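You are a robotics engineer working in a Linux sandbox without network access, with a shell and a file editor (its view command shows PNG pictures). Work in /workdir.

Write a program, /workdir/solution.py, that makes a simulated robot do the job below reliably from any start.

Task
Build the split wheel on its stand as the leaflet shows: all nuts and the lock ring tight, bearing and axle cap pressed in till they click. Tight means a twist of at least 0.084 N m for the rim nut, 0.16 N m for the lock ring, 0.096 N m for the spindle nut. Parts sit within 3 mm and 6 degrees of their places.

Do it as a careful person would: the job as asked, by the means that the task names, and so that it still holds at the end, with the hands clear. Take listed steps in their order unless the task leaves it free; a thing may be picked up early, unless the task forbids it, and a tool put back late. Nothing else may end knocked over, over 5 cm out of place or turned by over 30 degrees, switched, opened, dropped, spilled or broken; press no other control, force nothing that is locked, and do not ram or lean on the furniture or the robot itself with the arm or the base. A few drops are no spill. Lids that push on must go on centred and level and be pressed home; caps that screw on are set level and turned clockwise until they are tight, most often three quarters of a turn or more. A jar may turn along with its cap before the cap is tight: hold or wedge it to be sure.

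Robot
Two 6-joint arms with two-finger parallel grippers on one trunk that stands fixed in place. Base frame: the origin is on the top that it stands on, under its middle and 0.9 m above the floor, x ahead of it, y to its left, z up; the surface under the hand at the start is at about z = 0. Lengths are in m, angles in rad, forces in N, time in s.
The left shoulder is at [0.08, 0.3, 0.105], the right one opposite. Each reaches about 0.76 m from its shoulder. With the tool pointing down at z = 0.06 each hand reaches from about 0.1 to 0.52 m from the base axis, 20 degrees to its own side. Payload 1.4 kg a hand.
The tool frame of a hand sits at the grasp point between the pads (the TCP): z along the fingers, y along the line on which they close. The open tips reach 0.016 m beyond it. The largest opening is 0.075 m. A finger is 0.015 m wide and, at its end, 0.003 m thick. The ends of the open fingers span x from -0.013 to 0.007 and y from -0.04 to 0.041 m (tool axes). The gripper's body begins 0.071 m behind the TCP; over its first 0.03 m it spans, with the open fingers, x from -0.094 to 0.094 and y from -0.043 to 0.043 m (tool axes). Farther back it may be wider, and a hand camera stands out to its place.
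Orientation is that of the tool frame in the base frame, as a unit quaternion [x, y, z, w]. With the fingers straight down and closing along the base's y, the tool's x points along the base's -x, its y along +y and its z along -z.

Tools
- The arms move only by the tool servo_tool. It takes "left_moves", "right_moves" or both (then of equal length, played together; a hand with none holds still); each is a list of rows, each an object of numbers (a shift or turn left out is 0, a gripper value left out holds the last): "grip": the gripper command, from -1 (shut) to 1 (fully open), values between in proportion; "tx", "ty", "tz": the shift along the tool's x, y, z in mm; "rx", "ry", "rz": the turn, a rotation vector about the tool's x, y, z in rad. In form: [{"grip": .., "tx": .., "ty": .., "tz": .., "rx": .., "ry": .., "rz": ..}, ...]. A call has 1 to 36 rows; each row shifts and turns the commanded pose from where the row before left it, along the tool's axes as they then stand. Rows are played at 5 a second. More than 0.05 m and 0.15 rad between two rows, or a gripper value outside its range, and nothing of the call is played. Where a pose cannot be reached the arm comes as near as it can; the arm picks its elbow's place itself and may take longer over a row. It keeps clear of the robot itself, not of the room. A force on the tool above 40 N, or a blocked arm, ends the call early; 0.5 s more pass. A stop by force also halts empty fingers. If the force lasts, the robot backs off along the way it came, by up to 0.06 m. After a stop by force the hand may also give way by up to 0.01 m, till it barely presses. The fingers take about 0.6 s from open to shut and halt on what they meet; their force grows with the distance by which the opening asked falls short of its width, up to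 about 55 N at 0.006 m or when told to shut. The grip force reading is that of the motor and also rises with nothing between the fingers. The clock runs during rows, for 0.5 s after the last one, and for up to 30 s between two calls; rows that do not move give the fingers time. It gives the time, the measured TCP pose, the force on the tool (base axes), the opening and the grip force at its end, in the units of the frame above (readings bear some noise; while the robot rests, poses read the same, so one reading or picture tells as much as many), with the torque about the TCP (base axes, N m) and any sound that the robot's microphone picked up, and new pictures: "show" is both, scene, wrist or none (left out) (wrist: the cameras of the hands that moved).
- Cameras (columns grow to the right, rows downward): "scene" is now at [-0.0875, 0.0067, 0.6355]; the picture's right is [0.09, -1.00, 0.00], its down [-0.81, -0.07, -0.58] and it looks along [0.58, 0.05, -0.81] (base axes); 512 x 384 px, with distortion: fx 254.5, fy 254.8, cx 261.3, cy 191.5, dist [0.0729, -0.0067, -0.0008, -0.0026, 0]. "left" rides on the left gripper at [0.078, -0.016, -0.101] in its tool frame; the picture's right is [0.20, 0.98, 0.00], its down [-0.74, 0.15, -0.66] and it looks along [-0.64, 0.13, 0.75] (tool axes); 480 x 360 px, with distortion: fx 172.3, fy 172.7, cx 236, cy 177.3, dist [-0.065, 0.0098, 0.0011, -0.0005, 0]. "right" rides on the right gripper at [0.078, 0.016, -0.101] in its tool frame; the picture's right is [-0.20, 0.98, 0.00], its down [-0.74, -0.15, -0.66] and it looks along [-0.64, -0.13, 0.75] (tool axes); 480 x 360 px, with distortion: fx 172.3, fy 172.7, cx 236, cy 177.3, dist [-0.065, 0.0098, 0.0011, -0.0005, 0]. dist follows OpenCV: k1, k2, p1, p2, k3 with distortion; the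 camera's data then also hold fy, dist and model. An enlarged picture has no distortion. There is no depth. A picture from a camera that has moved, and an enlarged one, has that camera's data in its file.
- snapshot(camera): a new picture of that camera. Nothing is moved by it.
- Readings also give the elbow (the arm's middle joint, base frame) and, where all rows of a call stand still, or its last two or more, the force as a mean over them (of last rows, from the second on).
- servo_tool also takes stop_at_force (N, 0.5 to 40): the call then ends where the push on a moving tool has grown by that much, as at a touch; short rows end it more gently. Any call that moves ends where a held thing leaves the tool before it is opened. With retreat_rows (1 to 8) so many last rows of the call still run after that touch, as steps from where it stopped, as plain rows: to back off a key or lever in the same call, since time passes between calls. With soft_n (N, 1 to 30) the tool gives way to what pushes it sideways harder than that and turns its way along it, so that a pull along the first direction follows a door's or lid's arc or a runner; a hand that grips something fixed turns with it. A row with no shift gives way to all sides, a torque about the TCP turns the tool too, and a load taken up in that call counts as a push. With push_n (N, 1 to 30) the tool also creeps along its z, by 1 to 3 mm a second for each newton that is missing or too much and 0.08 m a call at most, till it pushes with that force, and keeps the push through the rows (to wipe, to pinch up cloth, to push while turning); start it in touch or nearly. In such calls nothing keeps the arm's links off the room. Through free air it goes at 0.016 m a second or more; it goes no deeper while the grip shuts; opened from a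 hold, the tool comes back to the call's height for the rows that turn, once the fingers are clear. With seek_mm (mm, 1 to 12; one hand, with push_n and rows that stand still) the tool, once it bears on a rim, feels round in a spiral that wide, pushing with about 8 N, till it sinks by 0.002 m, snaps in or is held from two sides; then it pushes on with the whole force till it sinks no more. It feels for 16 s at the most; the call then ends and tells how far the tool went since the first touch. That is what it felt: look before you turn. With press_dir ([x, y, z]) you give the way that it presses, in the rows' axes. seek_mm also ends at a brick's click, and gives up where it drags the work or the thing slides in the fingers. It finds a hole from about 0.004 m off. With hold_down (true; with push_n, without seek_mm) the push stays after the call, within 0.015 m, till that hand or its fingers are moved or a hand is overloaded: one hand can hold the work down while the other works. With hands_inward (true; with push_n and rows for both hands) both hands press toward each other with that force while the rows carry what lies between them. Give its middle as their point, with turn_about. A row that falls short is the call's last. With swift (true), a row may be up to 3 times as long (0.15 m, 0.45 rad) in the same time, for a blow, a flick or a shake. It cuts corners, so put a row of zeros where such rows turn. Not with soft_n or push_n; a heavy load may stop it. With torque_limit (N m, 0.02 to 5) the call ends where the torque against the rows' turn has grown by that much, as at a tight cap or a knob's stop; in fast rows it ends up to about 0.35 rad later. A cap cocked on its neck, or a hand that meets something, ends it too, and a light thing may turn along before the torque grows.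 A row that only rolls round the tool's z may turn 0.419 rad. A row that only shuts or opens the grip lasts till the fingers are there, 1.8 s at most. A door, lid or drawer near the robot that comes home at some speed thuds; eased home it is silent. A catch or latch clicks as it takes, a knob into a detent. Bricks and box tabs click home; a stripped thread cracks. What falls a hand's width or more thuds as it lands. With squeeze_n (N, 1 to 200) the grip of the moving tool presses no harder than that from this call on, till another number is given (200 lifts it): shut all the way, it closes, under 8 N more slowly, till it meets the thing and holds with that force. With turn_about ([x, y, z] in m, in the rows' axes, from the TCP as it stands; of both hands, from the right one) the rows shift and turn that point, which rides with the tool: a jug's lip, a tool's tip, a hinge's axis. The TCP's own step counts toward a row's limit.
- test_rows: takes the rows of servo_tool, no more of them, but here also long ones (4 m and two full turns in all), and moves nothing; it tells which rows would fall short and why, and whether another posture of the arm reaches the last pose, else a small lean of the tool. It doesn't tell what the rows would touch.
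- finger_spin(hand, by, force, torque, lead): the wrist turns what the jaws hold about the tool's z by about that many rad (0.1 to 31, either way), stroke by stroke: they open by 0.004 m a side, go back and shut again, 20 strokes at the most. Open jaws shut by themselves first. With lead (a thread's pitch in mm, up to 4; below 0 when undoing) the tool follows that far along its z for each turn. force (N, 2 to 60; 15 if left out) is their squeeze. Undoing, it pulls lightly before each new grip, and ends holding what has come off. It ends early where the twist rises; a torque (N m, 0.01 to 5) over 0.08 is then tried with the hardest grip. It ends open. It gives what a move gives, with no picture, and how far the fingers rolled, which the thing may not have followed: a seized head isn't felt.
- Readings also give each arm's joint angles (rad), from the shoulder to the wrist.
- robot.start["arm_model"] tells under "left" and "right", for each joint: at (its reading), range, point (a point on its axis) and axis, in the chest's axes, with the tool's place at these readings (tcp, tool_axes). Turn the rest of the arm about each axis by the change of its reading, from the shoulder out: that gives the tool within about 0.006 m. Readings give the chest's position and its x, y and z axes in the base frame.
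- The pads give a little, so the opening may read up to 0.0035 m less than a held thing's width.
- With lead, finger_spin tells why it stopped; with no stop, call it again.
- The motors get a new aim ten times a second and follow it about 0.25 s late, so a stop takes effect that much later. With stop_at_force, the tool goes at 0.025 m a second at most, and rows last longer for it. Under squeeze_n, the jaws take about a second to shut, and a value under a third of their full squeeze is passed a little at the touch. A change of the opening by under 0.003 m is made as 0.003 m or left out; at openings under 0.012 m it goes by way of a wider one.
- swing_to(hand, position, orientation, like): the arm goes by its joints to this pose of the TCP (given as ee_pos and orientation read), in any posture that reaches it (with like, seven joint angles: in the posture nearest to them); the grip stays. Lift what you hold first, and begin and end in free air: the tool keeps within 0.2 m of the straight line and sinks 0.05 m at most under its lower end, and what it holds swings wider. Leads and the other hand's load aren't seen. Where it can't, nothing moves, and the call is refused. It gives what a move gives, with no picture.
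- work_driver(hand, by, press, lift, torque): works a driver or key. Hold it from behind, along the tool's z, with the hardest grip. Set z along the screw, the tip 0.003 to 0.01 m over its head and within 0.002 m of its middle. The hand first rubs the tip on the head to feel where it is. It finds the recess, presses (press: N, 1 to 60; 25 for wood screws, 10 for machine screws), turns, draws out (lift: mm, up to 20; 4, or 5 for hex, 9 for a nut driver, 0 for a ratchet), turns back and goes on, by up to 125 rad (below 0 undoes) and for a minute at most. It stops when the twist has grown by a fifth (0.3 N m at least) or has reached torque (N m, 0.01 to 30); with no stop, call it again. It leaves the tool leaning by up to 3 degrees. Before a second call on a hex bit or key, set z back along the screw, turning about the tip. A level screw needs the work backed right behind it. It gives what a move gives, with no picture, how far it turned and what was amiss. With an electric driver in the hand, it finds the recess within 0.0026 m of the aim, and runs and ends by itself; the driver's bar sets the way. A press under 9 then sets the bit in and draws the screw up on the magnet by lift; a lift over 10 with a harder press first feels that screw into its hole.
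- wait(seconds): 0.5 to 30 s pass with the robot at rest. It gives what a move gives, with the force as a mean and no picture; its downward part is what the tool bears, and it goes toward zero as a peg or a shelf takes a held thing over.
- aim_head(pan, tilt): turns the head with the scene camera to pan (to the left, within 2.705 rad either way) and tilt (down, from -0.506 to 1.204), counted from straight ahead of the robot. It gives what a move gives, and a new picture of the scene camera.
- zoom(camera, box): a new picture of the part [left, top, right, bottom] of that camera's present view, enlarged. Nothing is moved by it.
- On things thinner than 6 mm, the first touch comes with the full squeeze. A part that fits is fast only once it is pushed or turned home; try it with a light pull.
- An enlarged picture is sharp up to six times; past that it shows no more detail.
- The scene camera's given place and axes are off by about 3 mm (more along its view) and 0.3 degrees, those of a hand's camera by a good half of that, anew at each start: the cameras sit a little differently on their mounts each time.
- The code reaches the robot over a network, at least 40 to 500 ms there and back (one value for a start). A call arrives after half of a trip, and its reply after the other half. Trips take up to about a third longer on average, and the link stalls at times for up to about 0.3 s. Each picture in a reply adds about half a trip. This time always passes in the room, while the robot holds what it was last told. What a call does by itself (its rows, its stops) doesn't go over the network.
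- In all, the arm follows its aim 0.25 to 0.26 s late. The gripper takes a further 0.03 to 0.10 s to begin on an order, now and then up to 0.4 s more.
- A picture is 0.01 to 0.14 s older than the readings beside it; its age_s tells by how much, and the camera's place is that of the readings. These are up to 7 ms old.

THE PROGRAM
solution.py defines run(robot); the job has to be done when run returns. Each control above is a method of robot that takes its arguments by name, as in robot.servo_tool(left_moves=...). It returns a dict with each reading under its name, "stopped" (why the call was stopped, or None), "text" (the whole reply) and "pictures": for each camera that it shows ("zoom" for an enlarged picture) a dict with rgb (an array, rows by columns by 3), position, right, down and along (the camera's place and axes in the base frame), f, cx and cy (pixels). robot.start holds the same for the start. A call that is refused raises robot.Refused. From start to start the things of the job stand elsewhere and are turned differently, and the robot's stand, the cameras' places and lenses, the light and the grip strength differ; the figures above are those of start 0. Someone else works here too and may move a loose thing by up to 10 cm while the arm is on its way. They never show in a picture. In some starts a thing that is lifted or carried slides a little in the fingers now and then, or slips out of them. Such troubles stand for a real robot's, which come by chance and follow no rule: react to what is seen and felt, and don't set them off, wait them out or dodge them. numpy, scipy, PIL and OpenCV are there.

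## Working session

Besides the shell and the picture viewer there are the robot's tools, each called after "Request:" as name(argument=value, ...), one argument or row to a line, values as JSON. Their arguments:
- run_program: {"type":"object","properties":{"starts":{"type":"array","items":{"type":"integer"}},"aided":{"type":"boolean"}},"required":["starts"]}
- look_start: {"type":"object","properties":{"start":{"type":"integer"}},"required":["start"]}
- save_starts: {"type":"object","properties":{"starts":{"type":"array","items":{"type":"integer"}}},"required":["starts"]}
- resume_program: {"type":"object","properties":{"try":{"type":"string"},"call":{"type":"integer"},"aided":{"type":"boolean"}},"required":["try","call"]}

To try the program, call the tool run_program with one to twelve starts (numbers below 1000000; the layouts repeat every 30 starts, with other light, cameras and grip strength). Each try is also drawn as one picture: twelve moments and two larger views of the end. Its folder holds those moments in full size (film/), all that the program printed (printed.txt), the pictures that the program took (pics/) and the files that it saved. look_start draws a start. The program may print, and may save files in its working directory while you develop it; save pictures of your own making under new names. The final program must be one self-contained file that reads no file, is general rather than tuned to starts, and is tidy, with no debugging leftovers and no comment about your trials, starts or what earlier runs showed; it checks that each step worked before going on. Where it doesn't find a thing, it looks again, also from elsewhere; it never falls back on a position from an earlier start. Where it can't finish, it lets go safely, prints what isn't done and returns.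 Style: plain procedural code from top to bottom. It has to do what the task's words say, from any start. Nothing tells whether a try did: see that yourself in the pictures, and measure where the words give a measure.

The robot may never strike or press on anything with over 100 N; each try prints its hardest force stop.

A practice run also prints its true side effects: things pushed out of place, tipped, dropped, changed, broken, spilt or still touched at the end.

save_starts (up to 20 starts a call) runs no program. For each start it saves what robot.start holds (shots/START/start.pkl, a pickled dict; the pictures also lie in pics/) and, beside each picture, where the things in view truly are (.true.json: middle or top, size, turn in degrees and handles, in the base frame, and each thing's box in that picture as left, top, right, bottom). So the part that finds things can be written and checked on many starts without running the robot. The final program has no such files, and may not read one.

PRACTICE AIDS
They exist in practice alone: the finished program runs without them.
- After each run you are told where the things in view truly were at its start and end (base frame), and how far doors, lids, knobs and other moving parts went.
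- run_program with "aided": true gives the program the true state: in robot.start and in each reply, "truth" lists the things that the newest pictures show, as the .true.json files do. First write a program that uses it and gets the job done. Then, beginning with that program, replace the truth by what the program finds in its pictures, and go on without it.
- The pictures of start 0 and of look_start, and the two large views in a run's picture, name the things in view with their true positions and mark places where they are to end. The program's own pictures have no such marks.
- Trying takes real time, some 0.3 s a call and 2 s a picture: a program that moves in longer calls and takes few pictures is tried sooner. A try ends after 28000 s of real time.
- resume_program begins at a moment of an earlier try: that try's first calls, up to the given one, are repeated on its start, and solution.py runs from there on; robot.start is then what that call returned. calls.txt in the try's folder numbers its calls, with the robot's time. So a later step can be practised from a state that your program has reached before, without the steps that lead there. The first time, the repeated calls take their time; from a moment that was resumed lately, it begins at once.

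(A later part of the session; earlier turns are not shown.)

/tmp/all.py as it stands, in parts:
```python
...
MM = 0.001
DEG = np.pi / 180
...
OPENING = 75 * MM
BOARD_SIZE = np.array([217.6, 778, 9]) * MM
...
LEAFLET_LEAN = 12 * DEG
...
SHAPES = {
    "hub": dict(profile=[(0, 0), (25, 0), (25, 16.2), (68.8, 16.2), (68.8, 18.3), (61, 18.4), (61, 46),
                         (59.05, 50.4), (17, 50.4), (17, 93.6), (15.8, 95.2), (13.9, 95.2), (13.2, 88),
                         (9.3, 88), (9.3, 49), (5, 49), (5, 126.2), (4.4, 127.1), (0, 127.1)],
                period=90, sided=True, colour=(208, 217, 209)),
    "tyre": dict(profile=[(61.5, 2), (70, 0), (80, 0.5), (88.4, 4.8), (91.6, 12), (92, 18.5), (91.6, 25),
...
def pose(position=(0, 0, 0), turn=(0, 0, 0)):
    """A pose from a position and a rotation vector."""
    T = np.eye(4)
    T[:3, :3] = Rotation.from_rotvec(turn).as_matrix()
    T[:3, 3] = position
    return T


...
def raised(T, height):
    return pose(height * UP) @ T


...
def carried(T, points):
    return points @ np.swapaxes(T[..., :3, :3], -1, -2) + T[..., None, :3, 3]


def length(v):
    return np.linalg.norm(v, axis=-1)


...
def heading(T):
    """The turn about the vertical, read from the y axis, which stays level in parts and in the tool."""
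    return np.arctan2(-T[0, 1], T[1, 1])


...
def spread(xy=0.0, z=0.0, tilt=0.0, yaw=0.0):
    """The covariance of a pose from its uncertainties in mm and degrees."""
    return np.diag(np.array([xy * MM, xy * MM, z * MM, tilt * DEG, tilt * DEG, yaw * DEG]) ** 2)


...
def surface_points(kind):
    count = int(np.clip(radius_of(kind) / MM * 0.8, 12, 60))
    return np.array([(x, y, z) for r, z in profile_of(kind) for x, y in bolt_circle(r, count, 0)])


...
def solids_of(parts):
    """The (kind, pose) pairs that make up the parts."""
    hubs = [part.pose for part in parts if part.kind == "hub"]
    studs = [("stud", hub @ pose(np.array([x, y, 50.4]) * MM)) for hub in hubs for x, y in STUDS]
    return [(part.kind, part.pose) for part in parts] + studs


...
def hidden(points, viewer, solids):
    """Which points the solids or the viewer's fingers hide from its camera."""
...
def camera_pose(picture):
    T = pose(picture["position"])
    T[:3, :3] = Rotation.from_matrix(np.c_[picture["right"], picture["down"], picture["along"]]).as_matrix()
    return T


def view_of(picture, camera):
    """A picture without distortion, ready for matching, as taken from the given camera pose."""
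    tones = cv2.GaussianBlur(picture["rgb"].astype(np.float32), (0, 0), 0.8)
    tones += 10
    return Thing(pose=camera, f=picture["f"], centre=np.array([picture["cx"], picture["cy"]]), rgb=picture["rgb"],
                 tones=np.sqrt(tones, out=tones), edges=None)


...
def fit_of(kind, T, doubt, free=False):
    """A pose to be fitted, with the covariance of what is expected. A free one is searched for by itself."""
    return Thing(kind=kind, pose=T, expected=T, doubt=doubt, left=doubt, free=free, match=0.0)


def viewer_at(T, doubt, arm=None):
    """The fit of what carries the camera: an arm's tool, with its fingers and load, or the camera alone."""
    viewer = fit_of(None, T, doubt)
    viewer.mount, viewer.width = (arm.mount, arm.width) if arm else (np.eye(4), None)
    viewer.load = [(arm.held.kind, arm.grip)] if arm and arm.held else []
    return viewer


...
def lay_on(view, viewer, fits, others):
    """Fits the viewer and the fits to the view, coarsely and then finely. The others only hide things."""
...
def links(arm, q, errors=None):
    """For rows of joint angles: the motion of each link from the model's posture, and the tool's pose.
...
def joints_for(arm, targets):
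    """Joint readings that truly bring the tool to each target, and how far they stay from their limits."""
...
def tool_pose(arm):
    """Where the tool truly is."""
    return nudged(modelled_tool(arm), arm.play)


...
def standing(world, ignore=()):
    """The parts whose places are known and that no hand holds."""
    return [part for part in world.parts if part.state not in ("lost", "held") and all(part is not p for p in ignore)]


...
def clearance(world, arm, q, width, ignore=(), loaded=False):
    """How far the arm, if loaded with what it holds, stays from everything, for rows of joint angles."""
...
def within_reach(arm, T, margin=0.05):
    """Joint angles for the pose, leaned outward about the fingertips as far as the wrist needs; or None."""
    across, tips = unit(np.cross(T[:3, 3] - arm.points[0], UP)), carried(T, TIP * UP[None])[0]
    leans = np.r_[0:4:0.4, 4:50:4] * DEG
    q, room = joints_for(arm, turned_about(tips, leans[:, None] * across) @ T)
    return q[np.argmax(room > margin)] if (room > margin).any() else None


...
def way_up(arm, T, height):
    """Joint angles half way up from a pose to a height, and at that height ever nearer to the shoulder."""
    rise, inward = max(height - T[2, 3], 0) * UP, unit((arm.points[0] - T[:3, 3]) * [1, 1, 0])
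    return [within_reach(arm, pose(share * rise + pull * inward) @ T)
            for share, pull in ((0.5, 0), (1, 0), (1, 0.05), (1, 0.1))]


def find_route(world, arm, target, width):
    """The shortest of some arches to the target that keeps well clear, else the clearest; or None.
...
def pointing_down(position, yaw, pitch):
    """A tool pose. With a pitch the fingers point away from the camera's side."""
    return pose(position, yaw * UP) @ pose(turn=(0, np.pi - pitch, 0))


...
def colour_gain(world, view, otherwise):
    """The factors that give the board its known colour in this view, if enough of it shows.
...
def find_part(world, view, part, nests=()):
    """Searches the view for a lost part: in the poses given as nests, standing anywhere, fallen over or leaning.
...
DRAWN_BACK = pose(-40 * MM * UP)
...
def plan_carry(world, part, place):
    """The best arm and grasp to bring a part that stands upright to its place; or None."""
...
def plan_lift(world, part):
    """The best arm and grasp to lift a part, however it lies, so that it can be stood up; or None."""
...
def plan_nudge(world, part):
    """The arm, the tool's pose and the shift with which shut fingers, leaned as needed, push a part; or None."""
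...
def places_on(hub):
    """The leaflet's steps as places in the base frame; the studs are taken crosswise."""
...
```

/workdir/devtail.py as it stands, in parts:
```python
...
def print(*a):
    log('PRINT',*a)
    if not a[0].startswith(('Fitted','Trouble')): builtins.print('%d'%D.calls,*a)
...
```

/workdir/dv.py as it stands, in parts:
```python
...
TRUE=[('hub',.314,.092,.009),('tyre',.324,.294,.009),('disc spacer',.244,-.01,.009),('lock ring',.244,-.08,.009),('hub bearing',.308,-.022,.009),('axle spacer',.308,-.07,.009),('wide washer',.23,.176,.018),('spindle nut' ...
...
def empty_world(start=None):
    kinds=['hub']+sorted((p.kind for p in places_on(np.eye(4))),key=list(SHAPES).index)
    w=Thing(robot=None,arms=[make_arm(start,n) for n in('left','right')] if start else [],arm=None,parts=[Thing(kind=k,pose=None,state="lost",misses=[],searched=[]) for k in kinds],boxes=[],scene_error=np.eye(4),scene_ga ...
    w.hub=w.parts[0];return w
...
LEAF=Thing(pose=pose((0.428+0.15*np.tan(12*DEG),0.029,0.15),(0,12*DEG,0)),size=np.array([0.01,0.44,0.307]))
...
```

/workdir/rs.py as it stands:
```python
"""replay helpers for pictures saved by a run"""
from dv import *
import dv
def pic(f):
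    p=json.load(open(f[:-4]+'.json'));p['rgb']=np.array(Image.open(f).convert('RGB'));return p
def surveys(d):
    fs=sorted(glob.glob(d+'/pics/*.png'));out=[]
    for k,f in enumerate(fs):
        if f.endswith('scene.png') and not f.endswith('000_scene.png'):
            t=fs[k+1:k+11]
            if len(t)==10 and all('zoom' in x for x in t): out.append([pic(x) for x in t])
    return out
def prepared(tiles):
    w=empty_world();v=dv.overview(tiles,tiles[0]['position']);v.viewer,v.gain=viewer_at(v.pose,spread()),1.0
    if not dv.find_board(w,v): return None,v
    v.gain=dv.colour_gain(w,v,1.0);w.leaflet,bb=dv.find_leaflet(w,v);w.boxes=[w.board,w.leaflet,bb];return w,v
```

View /tmp/m.png

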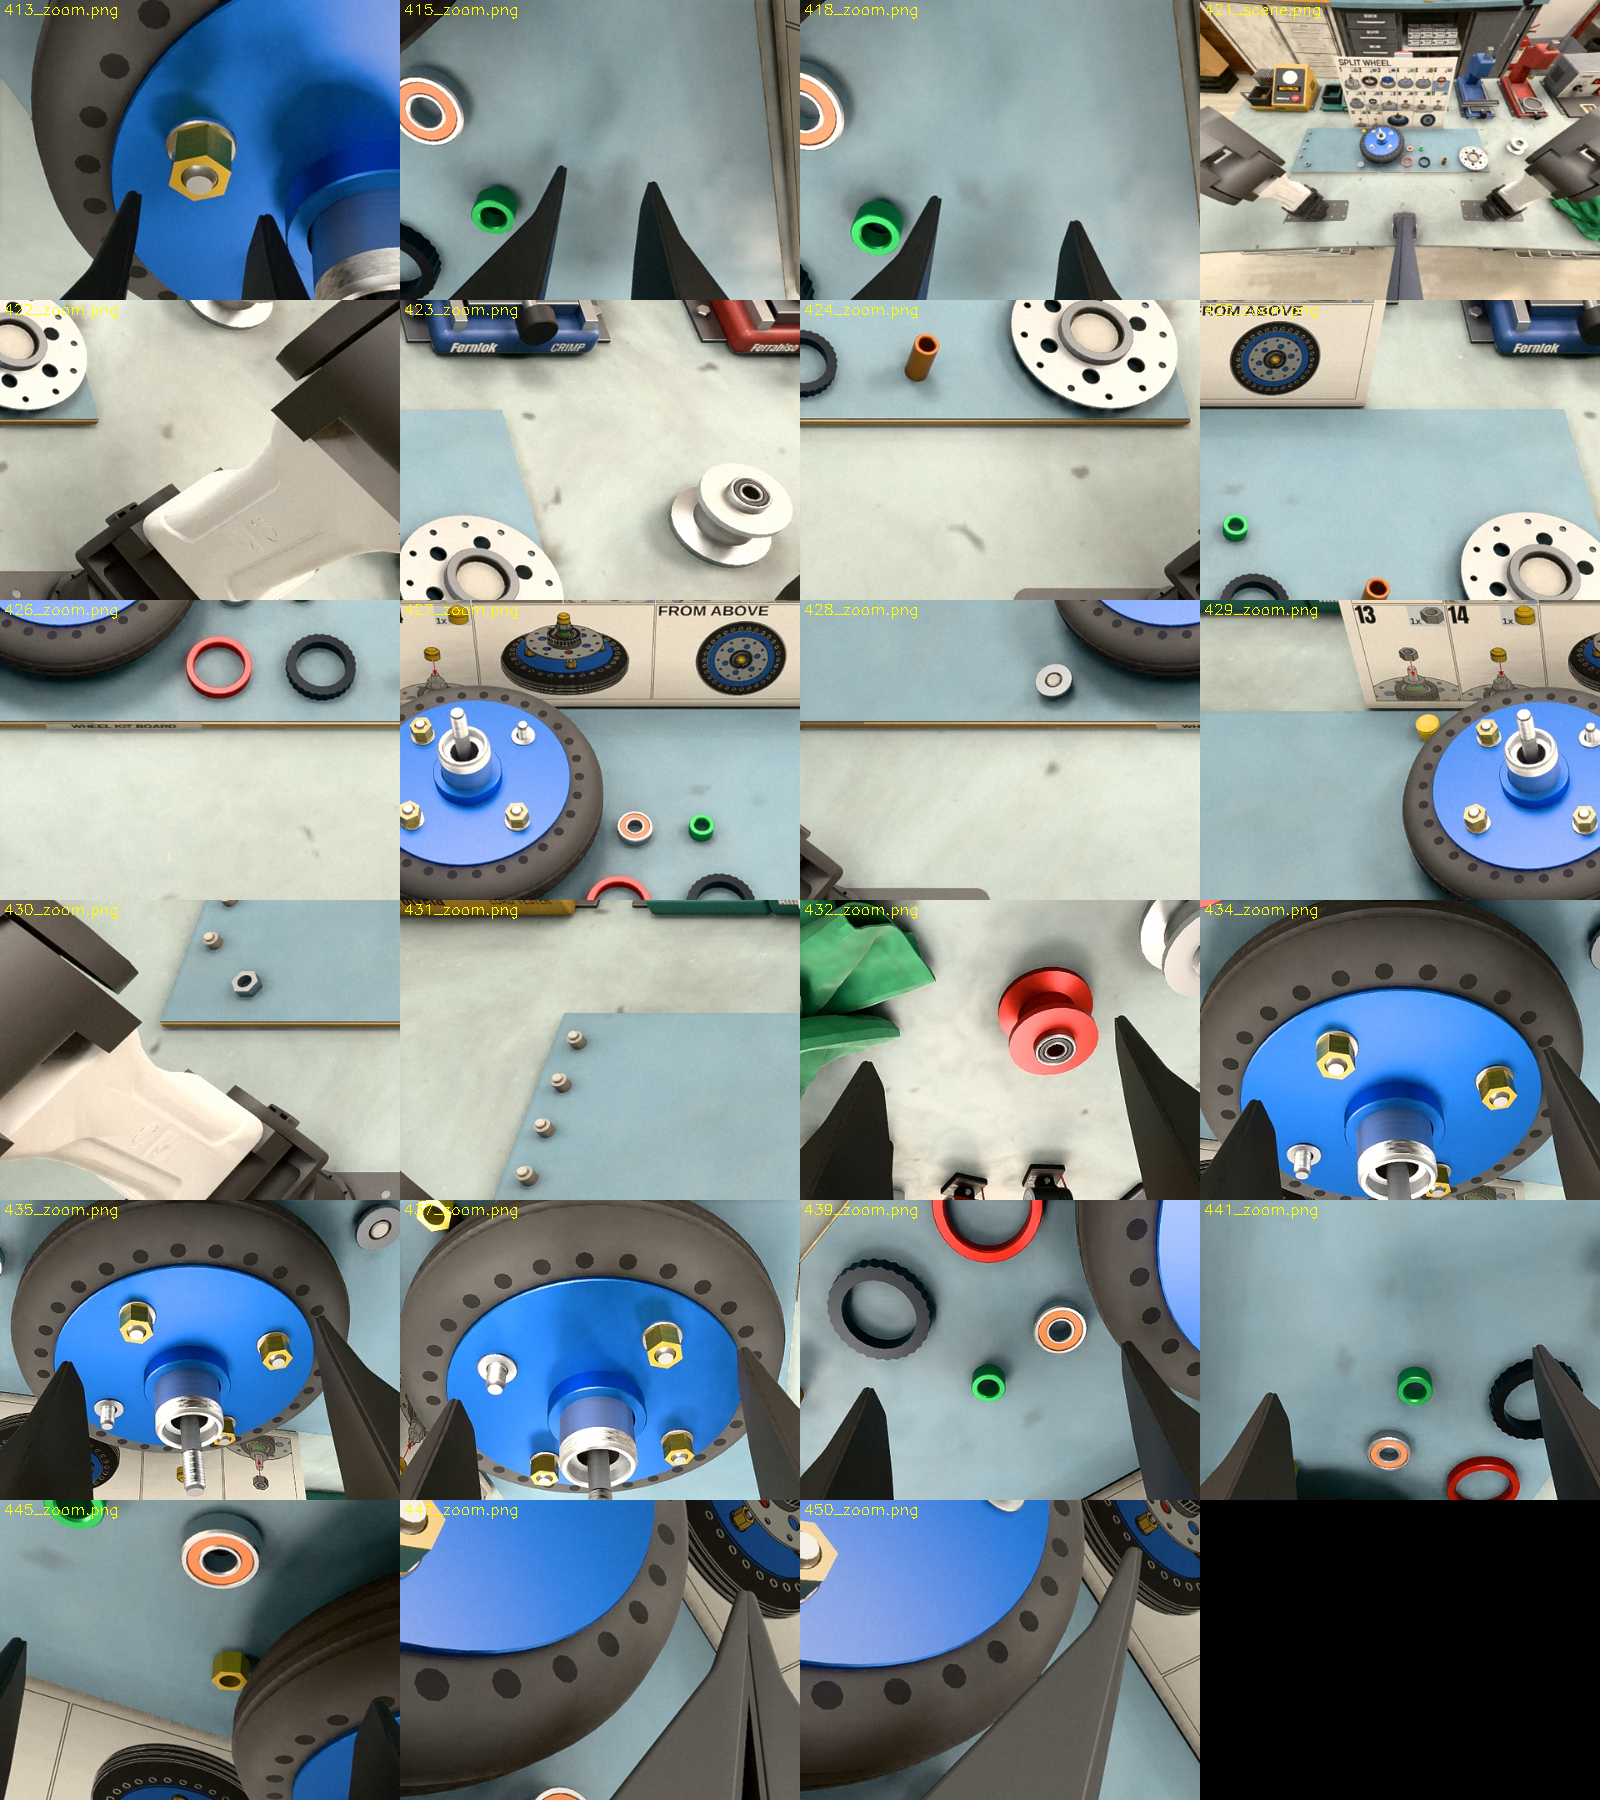

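```bash
cd /workdir && cat src/g_plan.py devtail.py
```

```text
# ---------------------------------------------------------------- choosing grasps

YAW_STEP = 15 * DEG
YAWS = np.arange(24) * YAW_STEP
DRAWN_BACK = pose(-40 * MM * UP)


def grasp_pose(kind, yaw, pitch, side=1):
    """The tool's pose in the part's frame."""
    T = pointing_down((0, 0, 0), 0, pitch)
    T[:3, 3] = (-carried(T, PINCH[None])[0, 0], side * GRASPS[kind].get("aside", 0) * MM,
                GRASPS[kind]["tips"] * MM - carried(T, finger_ends(0))[:, 2].min())
    return about_z(yaw) @ T


def opening_for(kind, spare):
    return min((GRASPS[kind]["across"] + spare) * MM, OPENING)


def hover_height(part):
    return 22 * MM + max(height_of(part.kind) - GRASPS[part.kind]["tips"] * MM - 8 * MM, 0)


def grasps_on(world, part, pitch, side):
    """For each of the yaws: the tool's pose on the part, whether the part can be held so, and whether the
    fingertips have to feel for the floor. A part that has fallen over is taken across its middle."""
    kind, frame, axis = part.kind, part.pose, part.pose[:3, 2]
    every = 4 if has_flats(kind) else 1
    if lean(part.pose) > 30 * DEG:
        foot = middle_of(kind, part.pose) - (GRASPS[kind]["tips"] + 4) * MM * UP
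        frame = pose(foot, np.arctan2(axis[1], axis[0]) * UP)
        every = 12 if lean(part.pose) < 150 * DEG else 1
    poses = frame @ np.array([grasp_pose(kind, yaw, pitch, side) for yaw in YAWS])
    ends = carried(poses, np.vstack([finger_ends(opening_for(kind, spare)) for spare in (2, 8, 14)]))
    short = np.maximum(floor_under(world, ends) - ends[..., 2], 0).max(1)
    poses[:, 2, 3] += short
    feels = short > 0.2 * MM
    return poses, (np.arange(24) % every == 0) & (short < 3.2 * MM) & ~(feels & (abs(pitch) > 11 * DEG)), feels


def pose_costs(world, arm, poses, rise, width, ignore, allowed=True):
    """What it costs to come down by rise to each of the tool poses; infinite where that can't be done."""
    costs = np.where(allowed, np.zeros(len(poses)), np.inf)
    for height in (0, 4 * MM, rise / 2, rise):
        open_to = np.isfinite(costs)
        if not open_to.any():
            break
        q, room = joints_for(arm, raised(poses[open_to], height))
        gap, reached = np.full(len(q), -1.0), room > (-0.08 if height else -0.04)
        if reached.any():
            gap[reached] = clearance(world, arm, q[reached], width, ignore)
        cost = np.exp(-room.clip(-0.1) / 0.06) + 0.05 * q[:, 5] ** 2 + (height > 0) * 6 * np.exp(-gap.clip(0) / 0.0025)
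        costs[open_to] += np.where(gap > (2 * MM if height else -0.5 * MM), cost, np.inf)
    return costs


def view_costs(world, arm, poses, rise, width, ignore):
    """What it costs that things stand between the camera and the fingertips' goal, on the way down by rise."""
    spots, gaps = carried(poses, (TIP - 4 * MM) * UP[None]), []
    for height in (0, rise):
        eyes = carried(raised(poses, height), arm.mount[None, :3, 3])
        line = spots + np.linspace(0, 1, 30)[:, None] * (eyes - spots)
        between_fingers = length((line - spots)[..., :2]) < width / 2 + 5 * MM
        gaps.append(part_distance(standing(world, ignore), np.where(between_fingers[..., None], eyes, line)))
    return 10 * np.clip((5 * MM - np.min(gaps, 0)) / (6 * MM), 0, 1)


def nearest_arm(world, point):
    return min(world.arms, key=lambda arm: length(arm.points[0] - point))


def change_cost(world, arm):
    return (arm is not world.arm) + (not arm.calibrated)


def ways_to_take(world, part, pitches):
    """Yields for each pitch, arm and side that will do: the grasps of all yaws in the part's frame, and their costs."""
    for pitch in np.array(pitches) * DEG:
        for side in (1, -1) if "aside" in GRASPS[part.kind] else (1,):
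            poses, allowed, feels = grasps_on(world, part, pitch, side)
            for arm in world.arms:
                descent = (world, arm, poses, hover_height(part), opening_for(part.kind, 14), [part])
                costs = pose_costs(*descent, allowed)
                if np.isfinite(costs).any():
                    yield Thing(arm=arm, pitch=pitch, grasps=inverse(part.pose) @ poses, feels=feels,
                                costs=costs + view_costs(*descent) + change_cost(world, arm))


def better_plan(best, way, costs):
    k = np.argmin(costs)
    if costs[k] >= (best.cost if best else np.inf):
        return best
    return Thing(cost=costs[k], arm=way.arm, grasp=way.grasps[k], feels=way.feels[k])


def over_sweep(costs, steps):
    """The worst of the costs met in turning clockwise from each yaw by so many steps."""
    return np.max([np.roll(costs, k) for k in range(steps + 1)], 0)


def place_costs(world, arm, part, place, grasp, spare=0.0):
    """For each of the yaws, what it costs to set the part on its place with this grasp, and to start its thread."""
    height = max(place.drop, place.rest) + spare
    poses = np.array([raised(place.pose, height) @ about_z(yaw) @ grasp for yaw in YAWS])
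    descent = (world, arm, poses, place.rise - height, opening_for(part.kind, 7), [part])
    return over_sweep(pose_costs(*descent) + view_costs(*descent), round(place.first_turn / YAW_STEP))


def plan_carry(world, part, place):
    """The best arm and grasp to bring a part that stands upright to its place; or None."""
    best, turns = None, np.arange(0, 24, round(place.period / YAW_STEP))
    for way in ways_to_take(world, part, (0, 10, 16, 22, 28, 35, 42)):
        if 4 * way.pitch + way.costs.min() < (best.cost if best else np.inf):
            k = np.argmin(way.costs)
            put = np.roll(place_costs(world, way.arm, part, place, way.grasps[k]), k)
            best = better_plan(best, way, way.costs + 4 * way.pitch + put[(np.arange(24)[:, None] + turns) % 24].min(1))
    return best


def plan_goal(world, arm, place):
    """The pose on its place that is best for the part as it is now held."""
    costs = place_costs(world, arm, arm.held, place, inverse(arm.grip), 2.5 * MM)[::round(place.period / YAW_STEP)]
    if not np.isfinite(costs).any():
        raise Setback("its place can't be reached with this grip")
    return place.pose @ about_z(np.argmin(costs) * place.period)


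def plan_lift(world, part):
    """The best arm and grasp to lift a part, however it lies, so that it can be stood up; or None."""
    best = None
    for way in ways_to_take(world, part, (0, 10, -10, 20, -20, 28, -28, 35, -35, 42)):
        down = -way.grasps[:, 2, 2]
        slant = np.arccos(np.clip(down if "sided" in SHAPES[part.kind] else np.abs(down), -1, 1))
        best = better_plan(best, way, way.costs + 25 * slant)
    return best


def free_spots(world, arm):
    """Some places on the board with room for the held part and the fingers, and what each costs.

    They should be in easy reach of this arm and of the arm that is nearest to the wheel.
    """
    kind = arm.held.kind
    reach = np.maximum(BOARD_SIZE[:2] / 2 - radius_of(kind) - 20 * MM, MM)
    spots = carried(world.board.pose, grid_of(*[np.arange(-r, r, 0.006) for r in reach]) + BOARD_SIZE[2] / 2 * UP)
    from_hub = length((spots - world.hub.pose[:3, 3])[:, :2])
    room = [length((spots - part.pose[:3, 3])[:, :2]) - radius_of(part.kind) for part in standing(world)]
    room = np.min(room + [from_hub - radius_of("tyre") - 10 * MM], 0) - radius_of(kind)
    costs, best = 6 * from_hub - 200 * np.minimum(room, 25 * MM), []
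    for user in (arm, nearest_arm(world, world.hub.pose[:3, 3])):
        costs += 30 * np.maximum(length((spots - user.points[0])[:, :2]) - 0.42, 0)
    for k in np.argsort(costs):
        if len(best) < 6 and room[k] > MM and all(length(spots[k] - spots[other]) > 0.04 for other in best):
            best.append(k)
    if not best:
        raise Setback("there is no room to put it down")
    return spots[best], costs[best]


def plan_rest(world, arm):
    """The pose in which to let the held part go on a free spot, as nearly upright as the arm allows."""
    kind = arm.held.kind
    if "sided" not in SHAPES[kind] and arm.grip[2, 2] > 0:
        arm.grip = arm.anchor = flipped(kind, arm.grip)
    grasp, (spots, spot_costs) = inverse(arm.grip), free_spots(world, arm)
    for tilt in np.arange(0, 125, 5) * DEG:
        T = pose(turn=tilt * unit(np.cross(grasp[:3, 2], -UP)))
        lowest = np.vstack([carried(T, surface_points(kind)), carried(T @ grasp, finger_ends(arm.width))])[:, 2].min()
        rests = np.array([pose(spot + (0.3 * MM - lowest) * UP, yaw * UP) @ T for spot in spots for yaw in YAWS])
        costs = pose_costs(world, arm, rests @ grasp, 25 * MM, opening_for(kind, 7), []) + spot_costs.repeat(len(YAWS))
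        for rest in rests[np.argsort(costs)[:np.isfinite(costs).sum()]][:12:3]:
            if find_route(world, arm, raised(rest, 25 * MM) @ grasp, arm.width) is not None:
                return rest
    raise Setback("there is no room to put it down")


def way_out(world, part, way):
    """How far to push the part along a level way for more room, and how hemmed in it is then, as a share of now."""
    body, others = carried(part.pose, surface_points(part.kind)), standing(world, [part])
    shifts = np.arange(0, 0.11, 0.005)[:, None] * way
    spots = body.mean(0) + shifts
    gaps = [length((spots - other.pose[:3, 3])[:, :2]) - radius_of(other.kind) for other in others]
    gaps += [box_distance(world.leaflet, spots) - 15 * MM]
    crowding = np.exp((radius_of(part.kind) - np.array(gaps)) / (15 * MM)).sum(0) + 7 * length(shifts)
    touch, floors = part_distance(others, body + shifts[:, None]), floor_under(world, spots + 8 * MM * way - UP)
    blocked = np.cumsum((touch < min(touch[0], 2 * MM) - 0.3 * MM) | (floors != floors[0])) > 0
    k = np.argmin(np.where(blocked, np.inf, crowding))
    return shifts[k], crowding[k] / crowding[0]


def plan_nudge(world, part):
    """The arm, the tool's pose and the shift with which shut fingers, leaned as needed, push a part; or None."""
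    body, best = carried(part.pose, surface_points(part.kind)), None
    middle, top = np.r_[body.mean(0)[:2], body[:, 2].min()], np.r_[body.mean(0)[:2], body[:, 2].max()]
    leans = np.array([(roll, tilt, 0) for roll in range(-60, 61, 12) for tilt in range(-45, 46, 15)]) * DEG
    uprights = [pointing_down((0, 0, 0), k * np.pi / 2, 0) for k in (1, 2, 3)]
    turns = np.array([pose(turn=turn) @ upright for upright in uprights for turn in leans])
    turns[:, :3, 3] = -carried(turns, PINCH[None])[:, 0]
    turns[:, 2, 3] += 2 * MM - carried(turns, hand_points(0))[..., 2].min(1)
    for yaw in YAWS:
        way = about_z(yaw)[:3, 0]
        shift, crowding = way_out(world, part, way)
        behind = (((middle - body) @ way).max() + 11 * MM) * way
        starts = pose(middle - behind, yaw * UP) @ turns
        ends = pose(shift + 4 * MM * way) @ starts
        for arm in world.arms if crowding < 0.8 else []:
            costs = 10 * crowding + np.tile(np.abs(leans) @ [2, 4, 0], 3) + change_cost(world, arm)
            for poses in (starts, ends, (starts + ends) / 2, starts @ DRAWN_BACK, ends @ DRAWN_BACK):
                open_to = costs < (best.cost if best else np.inf)
                if open_to.any():
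                    q, room = joints_for(arm, poses[open_to])
                    free = (room > 0.03) & (clearance(world, arm, q, 0, [part]) > 1.5 * MM)
                    costs[open_to] += np.where(free, np.exp(-room.clip(0) / 0.06), np.inf)
            eyes = carried(starts @ DRAWN_BACK, arm.mount[None, :3, 3])
            sight = top + np.linspace(0.05, 1, 30)[:, None] * (eyes - top)
            costs += 10 * (part_distance(standing(world, [part]), sight) < 0)
            k = np.argmin(costs)
            if costs[k] < (best.cost if best else np.inf):
                best = Thing(cost=costs[k], arm=arm, start=starts[k], shift=(ends - starts)[k, :3, 3])
    return best


def stroke_pose(place, height, yaw, pitch):
    """The tool's pose for turning a nut that is so high over its seat, with the fingertips clear of the seat."""
    return pose(place.pose[:3, 3] + max(height, 0.7 * MM) * UP) @ grasp_pose(place.kind, yaw, pitch)


def plan_strokes(world, nut, place):
    """The arm, the pitch and the yaws between which the nut is best turned, with one step to spare at each end."""
    best = None
    for pitch in np.array([0, 8, 16, 24]) * DEG:
        poses = np.array([stroke_pose(place, 1.5 * MM, yaw, pitch) for yaw in YAWS])
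        for arm in world.arms:
            costs = pose_costs(world, arm, poses, place.rise, opening_for(nut.kind, 12), [nut])
            for steps in (12, 8, 4):
                total = over_sweep(costs, steps + 2) + 10 * pitch + 100 / steps + 5 * change_cost(world, arm)
                if total.min() < (best.cost if best else np.inf):
                    first = YAWS[np.argmin(total)] - YAW_STEP
                    best = Thing(cost=total.min(), arm=arm, pitch=pitch, first=first, last=first - steps * YAW_STEP)
    if best is None:
        raise Setback("there is no room to turn it")
    return best


def plan_press(world, part, place):
    """The arm, and its tool's pose about the middle of the part's top, for pressing on it with the two fingertips."""
    best, least = None, np.inf
    for pitch in np.array([2, 6, 10, 15, 20, 26]) * DEG:
        T = pointing_down((0, 0, 0), 0, pitch)
        ends = carried(T, finger_ends(0))
        T[:3, 3] = -ends[np.argmin(ends[:, 2])] * [min(pitch / (6 * DEG), 1), 0, 1]
        poses = np.array([about_z(yaw) @ T for yaw in YAWS])
        for arm in world.arms:
            costs = pose_costs(world, arm, pose(top_of(part, place)) @ poses, 12 * MM, place.press,
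                               [part] + [world.hub] * (place.press == 0))
            costs += 6 * pitch + 15 * length((place.pose[:3, 3] - arm.points[1])[:2]) + change_cost(world, arm) / 2
            if costs.min() < least:
                best, least = (arm, poses[np.argmin(costs)]), costs.min()
    if best is None:
        raise Setback("there is no room to press it")
    return best


def top_of(part, place):
    return np.r_[place.pose[:2, 3], part.pose[2, 3] + height_of(part.kind)]


def height_over(T, place):
    return T[2, 3] - place.pose[2, 3]


# ================================================================ dev only
import pickle, time, traceback, builtins
np.set_printoptions(precision=2, suppress=True, linewidth=250, formatter={'float':lambda v:'%.2f'%v if abs(v)<0.995 else '%.1f'%v})
STARTS={254.5:0,219.5:1,217.9:2,213.0:3,194.9:4,206.7:5,206.9:6,235.1:7,207.9:8,193.5:9,185.2:10,240.7:11,200.6:12,196.0:13,199.0:14,206.4:15,207.2:16,198.5:17,216.7:18,244.1:19}
D=Thing(calls=0,time=0.0,file=None,truth=None,depth=0,pictures=[],world=None)
def mmdeg(x): return np.r_[x[:3]*1000,np.degrees(x[3:])]
def log(*a):
    if D.file is None: D.file=open('log.txt','a')
    builtins.print('%4d %6.1f'%(D.calls,D.time)+' '*D.depth,*a,file=D.file,flush=True)
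def print(*a):
    log('PRINT',*a)
    if not a[0].startswith(('Fitted','Trouble')): builtins.print('%d'%D.calls,*a)
class Spy:
    def __init__(s,robot): s._r=robot; s.start=robot.start; s.Refused=robot.Refused
    def __getattr__(s,name):
        f=getattr(s._r,name)
        def call(**k):
            try: r=f(**k)
            except s.Refused as e: log('REFUSED',name,e);raise
            D.calls+=1;D.time=r.get('time',D.time)
            if name in('zoom','snapshot'):
                D.picture=list(r['pictures'].values())[0];D.pictures=D.pictures[-9:]+[D.picture];D.truth=r.get('truth');return r
            hand='right' if 'right_moves' in k else 'left';rows=k.get(hand+'_moves',[])
            extra=[l for l in r['text'].split('\n') if not l.startswith(('left_','right_','time','chest','head','left joints','right joints')) and l.strip()]
            log('>',hand[0] if rows else name,len(rows),{a:b for a,b in k.items() if not a.endswith('moves')} or '','F',np.array(r[hand+'_wrist_force']),'Tq',np.array(r[hand+'_torque']),'w %.1f'%(r[hand+'_grip_width']*1000),'gf',r[hand+'_gripper_force'],'z %.1f'%(1000*r[hand+'_ee_pos'][2]),'q5,7',np.array(r[hand+'_joint angles'])[[4,6]],r['stopped'] or '',' | '.join(extra)[:300])
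            return r
        return call
def frozen(world):
    r=world.robot;world.robot=None;lens=[a.lens for a in world.arms]
    for a in world.arms: a.lens=None
    b=pickle.dumps(world);world.robot=r
    for a,l in zip(world.arms,lens): a.lens=l
    return b
def short(x):
    if isinstance(x,Thing): return getattr(x,'kind',None) or getattr(x,'name',None) or ('plan %s cost %.1f'%(x.arm.name,x.cost)+' pitch %.0f'%(lean(x.grasp@pose(turn=(0,np.pi,0)))/DEG)+' feels'*bool(x.feels) if hasattr(x,'grasp') else 'strokes %s %s'%(x.arm.name,np.degrees([x.pitch,x.first,x.last])) if hasattr(x,'first') else 'nudge %s %s lean %.0f by %s'%(x.arm.name,short(x.start),180-lean(x.start)/DEG,x.shift*1000) if hasattr(x,'shift') else '')
    if isinstance(x,np.ndarray): return '%s yaw %.0f'%(x[:3,3]*1000,heading(x)/DEG) if x.shape==(4,4) else str(mmdeg(x)) if x.shape==(6,) else str(x*1000) if x.shape==(3,) else ''
    if isinstance(x,tuple): return ' '.join(map(short,x))
    if isinstance(x,float): return '%.4g'%x
    return '' if callable(x) or isinstance(x,list) else str(x)
def traced(name,after=None,enter=True):
    f=globals()[name]
    def g(*a,**k):
        text=' '.join(filter(None,map(short,a)))+(' %s'%k if k else '');t=time.process_time()
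        if enter: log(name.upper(),text)
        D.depth+=1
        try: r=f(*a,**k)
        finally: D.depth-=1
        t=time.process_time()-t
        if after or not enter: log('='+name,'' if enter else text,'->',short(r),after(*a) if after else '','%.1fs'%t if t>1 and not enter else '')
        return r
    globals()[name]=g
def truth_of(kind,near=None):
    T=D.truth
    if not T: return ''
    things=T['things'] if isinstance(T,dict) and 'things' in T else T
    found=[t for t in things if kind in t['name']]
    if near is not None: found=sorted(found,key=lambda t:length(np.array(t['centre'])-near[:3,3]))[:1]
    return 'TRUTH '+' '.join('%s t%s y%s'%(np.array(t['centre'])*1000,t.get('tilt'),t.get('yaw')) for t in found)
def lagging(world,arm,target,*a): return 'miss %s lag %s'%(mmdeg(difference(target,tool_pose(arm))),mmdeg(difference(arm.aim,arm.reading))[:3])
def held_off(world,arm,place,*a): return 'off %s %s'%(mmdeg(difference(held_pose(arm),held_target(arm,place,0))),truth_of(place.kind,held_pose(arm)))
def part_off(world,part,place): return 'off %s %s'%(mmdeg(difference(part.pose,place.pose)),truth_of(part.kind,part.pose))
for n in('move','travel'): traced(n,lagging,False)
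for n in('line_up','sink_to'): traced(n,held_off)
for n in('screw_down','press_home'): traced(n,part_off)
for n in('take','let_go','set_down','deliver','feel_round','tighten','turn_stroke','back_off','relocate','locate','call_up','park','look_from_afar','home_in','withdraw'): traced(n)
for n in('plan_carry','plan_lift','plan_goal','plan_rest','plan_strokes','plan_press','calibrate_mount','find_board'): traced(n,None,False)
traced('swing',lambda w,arm,*a:'yaw %.1f lag %s'%(heading(tool_pose(arm))/DEG,mmdeg(difference(arm.aim,arm.reading))),False)
_match_view,_follow_grip,_look,_find_part,_scene_view=match_view,follow_grip,look,find_part,scene_view
def match_view(world,arm,view,part,doubt,slack):
    f=_match_view(world,arm,view,part,doubt,slack);D.fits=list(f.fits)
    D.note+=' m=%.2f n=%d dtool %s'%(f.match,f.count,mmdeg(difference(f.tool.pose,tool_pose(arm))))
    if part: g=f.fits[-1];D.note+=' | %s m=%.2f n=%d d %s %s'%(g.kind,g.match,g.count,mmdeg(difference(g.pose,part.pose)),truth_of(g.kind,g.pose))
    D.drawn=[(project(view,carried(g.pose,g.points)),(255,0,255)) for g in f.fits];return f
def follow_grip(world,arm,view):
    before=held_pose(arm);g=_follow_grip(world,arm,view)
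    D.note+=' | held m=%.2f n=%d d %s%s'%(g.match,g.count,mmdeg(difference(g.pose,before)),' MOVED'*g.moved)
    D.drawn.append((project(view,carried(g.pose,g.points)),(0,255,0)));return g
def save_picture(view,name,text):
    im=view.rgb.clip(0,255).astype(np.uint8)
    for uv,c in D.drawn:
        uv=np.rint(uv).astype(int).clip(0,np.array(im.shape[1::-1])-1);im[uv[:,1],uv[:,0]]=c
    cv2.putText(im,text,(3,14),0,0.45,(255,255,0),1);cv2.imwrite(name,im[...,::-1],[1,90])
def look(world,arm,part=None,doubt=None,about=None,least=100):
    state=frozen(world);D.note='';view=_look(world,arm,part,doubt,about,least)
    pickle.dump((state,arm.name,D.picture,[k for k,p in enumerate(world.parts) if p is part],doubt),open('v%04d.pkl'%D.calls,'wb'))
    log('look'+D.note,'' if view.placed else 'UNPLACED','UNSEEN' if part and not view.seen else '');save_picture(view,'v%04d.jpg'%D.calls,str(D.calls));return view
def scene_view(world,pan):
    view=_scene_view(world,pan);pickle.dump((frozen(world),D.pictures),open('s%04d.pkl'%D.calls,'wb'));D.drawn=[];save_picture(view,'s%04d.jpg'%D.calls,'');return view
def find_part(world,view,part,nests=()):
    t=time.process_time();ok=_find_part(world,view,part,nests)
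    log('find',part.kind,ok and '%s lean %.0f %s'%(short(part.pose),lean(part.pose)/DEG,truth_of(part.kind,part.pose)),'%.1fs'%(time.process_time()-t));return ok
_play,_press=play,press_home
def press_home(world,part,place):
    D.pressing=place
    try: _press(world,part,place)
    finally: D.pressing=None
def play(world,arm,aims,opening=None,**k):
    r=_play(world,arm,aims,opening,**k)
    if getattr(D,'pressing',None): log('  tip',(carried(tool_pose(arm),TIP*UP[None])[0]-D.pressing.pose[:3,3])*1000,'lean %.1f'%(180-lean(tool_pose(arm))/DEG),'lag',mmdeg(difference(arm.aim,arm.reading)),'q',np.degrees(arm.q))
    return r
_has_sunk=has_sunk
def has_sunk(arm,miss,slack):
    r=_has_sunk(arm,miss,slack);log('sunk?',r,mmdeg(miss));return r
_correct_height=correct_height
def correct_height(arm,height):
    log('correct_height %.1f'%((height-held_pose(arm)[2,3])*1000));_correct_height(arm,height)
_persist=persist
def persist(world,step,part,place):
    log('CHECKPOINT',part.kind);open('cp%04d.pkl'%D.calls,'wb').write(frozen(world));D.world=world
    _persist(world,step,part,place)
    log('RESULT',part.kind,mmdeg(difference(part.pose,place.pose)),truth_of(part.kind,part.pose))
_run=run
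def run(robot):
    D.start=STARTS.get(round(robot.start['pictures']['scene']['f'],1),-1)
    if 'prepare' in globals(): prepare(D.start)
    try: _run(Spy(robot))
    except Exception:
        log('CRASH',traceback.format_exc());builtins.print(traceback.format_exc()[-120:])
    builtins.print('end',D.calls,D.time)
```

```bash
cd /workdir && export OMP_NUM_THREADS=1 OPENBLAS_NUM_THREADS=1 && cat cov2.py | head -60; cat exp7.py; cat > t5.py <<'E'
from rs import *
def stage_world(s,n_done):
    start=pickle.load(open(f'/workdir/shots/{s}/start.pkl','rb'));w=empty_world(start)
    w.board=Thing(pose=pose((.314,.054,.0045)),size=BOARD_SIZE);w.leaflet=LEAF
    foot=w.board.pose@pose((BOARD_SIZE[0]/2+5*MM,0,-BOARD_SIZE[2]/2),(0,LEAFLET_LEAN,0))
    w.boxes=[w.board,LEAF,Thing(pose=foot@pose((0.1,0,0.15)),size=np.array([0.1,1.0,0.4]))];w.arm=w.arms[0]
    T=list(TRUE)
    for p in w.parts:
        t=next(t for t in T if t[0]==p.kind);T.remove(t);p.pose=pose(t[1:]);p.state='loose';p.doubt=spread(.4,.1,0,1)
        if p.kind=='spindle nut': p.pose=pose((.234,.384,.009))
    for k,*p in TRUE:
        if 'peg' in SHAPES[k]: w.parts.append(Thing(kind=SHAPES[k]['peg'],pose=pose((p[0],p[1],.009)),state='fixed',doubt=spread(0.5,0.1)))
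    w.hub.state='fixed';places=places_on(w.hub.pose)
    for pl in places[:n_done]:
        p=next(p for p in w.parts if p.kind==pl.kind and p.state=='loose');p.pose,p.state=pl.pose,'placed'
    for a in w.arms: a.calibrated=True
    pl=places[n_done];return w,next(p for p in w.parts if p.kind==pl.kind and p.state=='loose'),pl
if __name__=='__main__':
    w,nut,pl=stage_world(131,9);nut.state='lost';p=pic('runs/022_start131/pics/445_zoom.png');v=view_of(p,camera_pose(p))
    best=None
    for k in range(3):
        vw=viewer_at(camera_pose(p) if best is None else best.pose,spread(8/(1+k),8/(1+k),2/(1+k),2/(1+k)));fits=[fit_of(q.kind,q.pose,q.doubt) for q in standing(w)];lay_on(v,vw,fits,[]);best=vw
        print([(f.kind,f.count,round(f.match,2)) for f in fits if f.count])
    v.viewer=vw;v.gain=colour_gain(w,v,1.0);print(find_part(w,v,nut),nut.pose[:3,3]*1000,heading(nut.pose)/DEG,length((nut.pose-w.hub.pose)[:2,3]))
E
python3 t5.py
```

```text
from dv import *
from multiprocessing import Pool
def base():
    w=pickle.load(open('runs/014_start5/cp0286.pkl','rb'))
    w.parts=[p for p in w.parts if p.state!='loose']
    for a in w.arms: a.limits[2,0]=ELBOW_BEND
    return w
def job(a):
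    kind,az,r=a;w=base()
    xy=w.hub.pose[:2,3]+r*MM*np.array([np.cos(az*DEG),np.sin(az*DEG)]);p=Thing(kind=kind,pose=pose(np.r_[xy,.009]),state='loose',doubt=spread())
    if off_board(w,p.pose[None,:3,3])[0]>0: return ' '*24
    w.parts.append(p);t=time.time();pl=plan_nudge(w,p);t=time.time()-t
    if not pl: return '%-24s'%('. %.0fs'%t)
    p.pose=pose(pl.shift)@p.pose;ok=plan_lift(w,p)
    return '%-24s'%('%s %2.0f d%4.0f L%3.0f %s %.0fs'%(pl.arm.name[0],180-lean(pl.start)/DEG,np.arctan2(pl.shift[1],pl.shift[0])/DEG,length(pl.shift)*1000,'ok' if ok else 'NO',t))
RS=[88,96,104,112,120,128]
if __name__=='__main__':
    AZ=[15,30,45,180,310,325,340]
    with Pool() as P: R=P.map(job,[(sys.argv[1],az,r) for az in AZ for r in RS],1)
    print(RS)
    for i,az in enumerate(AZ): print('%3d'%az,'|'.join(R[i*6:i*6+6]))

_persist7,_deliver7=persist,deliver
def persist(world,step,part,place):
    if part.kind in('outer rim','disc spacer','brake rotor'): _persist7(world,step,part,place)
def deliver(world,arm,place):
    keep=place.pose
    if place.kind=='brake rotor' and D.start%3==0 and not getattr(D,'spoilt',False):
        D.spoilt=True;place.pose=keep@about_z((9 if D.start%2 else -22)*DEG);log('MISTURNED on purpose')
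    try: _deliver7(world,arm,place)
    finally: place.pose=keep
[('tyre', np.int64(33), np.float64(0.42)), ('outer rim', np.int64(50), np.float64(0.66)), ('axle spacer', np.int64(28), np.float64(0.89)), ('hub bearing', np.int64(195), np.float64(0.78))]
[('tyre', np.int64(33), np.float64(0.45)), ('outer rim', np.int64(50), np.float64(0.68)), ('axle spacer', np.int64(28), np.float64(0.89)), ('hub bearing', np.int64(195), np.float64(0.77))]
[('tyre', np.int64(33), np.float64(0.42)), ('outer rim', np.int64(50), np.float64(0.66)), ('axle spacer', np.int64(28), np.float64(0.89)), ('hub bearing', np.int64(194), np.float64(0.77))]
True [361.86   9.46   9.  ] -4.968790540028119 0.09540946227433399
```

```bash
cd /workdir && export OMP_NUM_THREADS=1 OPENBLAS_NUM_THREADS=1 && cat > t6.py <<'E'
from t5 import *
def put(arm,q):
    arm.q=q;arm.reading=arm.aim=links(arm,q)[1][0];arm.parked=False
def parkpose(arm):
    side=np.sign(arm.points[0,1]);return pointing_down((0.17,0.47*side,0.17),side,0.15)
def seen_share(w,arm,part,T,width=0):
    vw=viewer_at(T,spread(),arm);vw.width=width;pts=carried(part.pose,surface_points(part.kind));top=pts[pts[:,2]>pts[:,2].max()-MM]
    return 1-hidden(top,vw,solids_of(standing(w,[part]))).mean()
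if __name__=='__main__':
  for xy in [(362,9.5),(360,8),(364,11),(365,8),(360,12)]:
    w,nut,pl=stage_world(131,9);nut.pose=pose(np.r_[xy,9]*MM);w.arm=w.arms[1];t=time.time()
    print(xy,'carry',plan_carry(w,nut,pl) is not None,'lift',plan_lift(w,nut) is not None,end=' ')
    p=plan_nudge(w,nut)
    if not p: print('no nudge');continue
    a=p.arm;T=p.start@DRAWN_BACK;q=joints_for(a,T)[0][0];put(a,q);a.width=0.0
    print(a.name,'cost %.1f'%p.cost,'shift',p.shift*1000,'cam',(T@a.mount)[:3,3]*1000,'z',T[:3,2],'q',np.degrees(q),'seen %.2f'%seen_share(w,a,nut,T),'%.0fs'%(time.time()-t))
    for up in (0,.016,.03,.05,.08):
        q=within_reach(a,raised(T,up),0.03)
        if q is None: print('  up',up,'none');continue
        put(a,q);r=find_route(w,a,parkpose(a),OPENING);print('  up',up,np.degrees(q),'gap %.0f/%.0f'%tuple(1000*clearance(w,a,q[None],x)[0] for x in(0,OPENING)),'route',r is not None,[x is not None for x in way_up(a,tool_pose(a),.135)])
E
python3 t6.py
```

```text
(362, 9.5) carry False lift False left cost 21.1 shift [ 25.11 -14.5    0.  ] cam [199.77  20.18 179.46] z [ 0.89  0.38 -0.26] q [ 76.57  47.63  81.41  83.13 162.2  -19.7 ] seen 0.00 6s
  up 0 [ 76.57  47.63  81.41  83.13 162.2  -19.7 ] gap 2/0 route False [True, False, False, False]
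  up 0.016 [ 76.57  46.1   80.24  85.83 162.2  -19.7 ] gap 2/2 route False [True, False, False, False]
  up 0.03 [ 76.7   44.59  80.63  86.   166.47  -9.39] gap 2/2 route False [False, False, False, False]
  up 0.05 none
  up 0.08 none
(360, 8) carry False lift False right cost 22.2 shift [32.84  8.8   0.  ] cam [275.02  -4.61 175.58] z [ 0.37  0.5  -0.78] q [ 35.71  -1.74 138.74   5.97  78.95 114.41] seen 0.50 6s
  up 0 [ 35.71  -1.74 138.74   5.97  78.95 114.41] gap 10/7 route True [True, True, True, True]
  up 0.016 [ 35.71  -3.9  136.53  10.34  78.95 114.41] gap 13/15 route True [True, True, True, True]
  up 0.03 [ 35.71  -5.52 134.42  14.07  78.95 114.41] gap 22/17 route True [True, True, True, True]
  up 0.05 [ 35.71  -7.42 131.16  19.23  78.95 114.41] gap 30/27 route True [True, True, True, True]
  up 0.08 [ 35.71  -9.42 125.74  26.65  78.95 114.41] gap 30/30 route True [True, True, True, True]
(364, 11) carry False lift False left cost 21.1 shift [ 25.11 -14.5    0.  ] cam [201.77  21.68 179.46] z [ 0.89  0.38 -0.26] q [ 76.24  47.16  82.13  82.01 162.37 -20.61] seen 0.00 5s
  up 0 [ 76.24  47.16  82.13  82.01 162.37 -20.61] gap 4/-0 route False [True, True, False, False]
  up 0.016 [ 76.24  45.62  80.96  84.71 162.37 -20.61] gap 4/4 route False [True, True, False, False]
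  up 0.03 [ 76.29  44.23  80.3   86.27 163.51 -18.1 ] gap 4/4 route False [True, True, False, False]
  up 0.05 none
  up 0.08 none
(365, 8) carry False lift False right cost 11.4 shift [-24.04 -24.04   0.  ] cam [ 265.38 -100.24   72.73] z [ 0.36  0.63 -0.69] q [ 37.68   7.33 123.24   5.08  74.03  -0.78] seen 1.00 5s
  up 0 [ 37.68   7.33 123.24   5.08  74.03  -0.78] gap 12/-15 route True [True, True, True, True]
  up 0.016 [ 37.68   5.79 120.97   8.88  74.03  -0.78] gap 15/-2 route True [True, True, True, True]
  up 0.03 [ 37.68   4.64 118.83  12.18  74.03  -0.78] gap 20/10 route True [True, True, True, True]
  up 0.05 [ 37.68   3.31 115.5   16.84  74.03  -0.78] gap 30/28 route True [True, True, True, True]
  up 0.08 [ 37.68   1.99 109.92  23.74  74.03  -0.78] gap 30/30 route True [True, True, True, True]
(360, 12) carry False lift False no nudge
```

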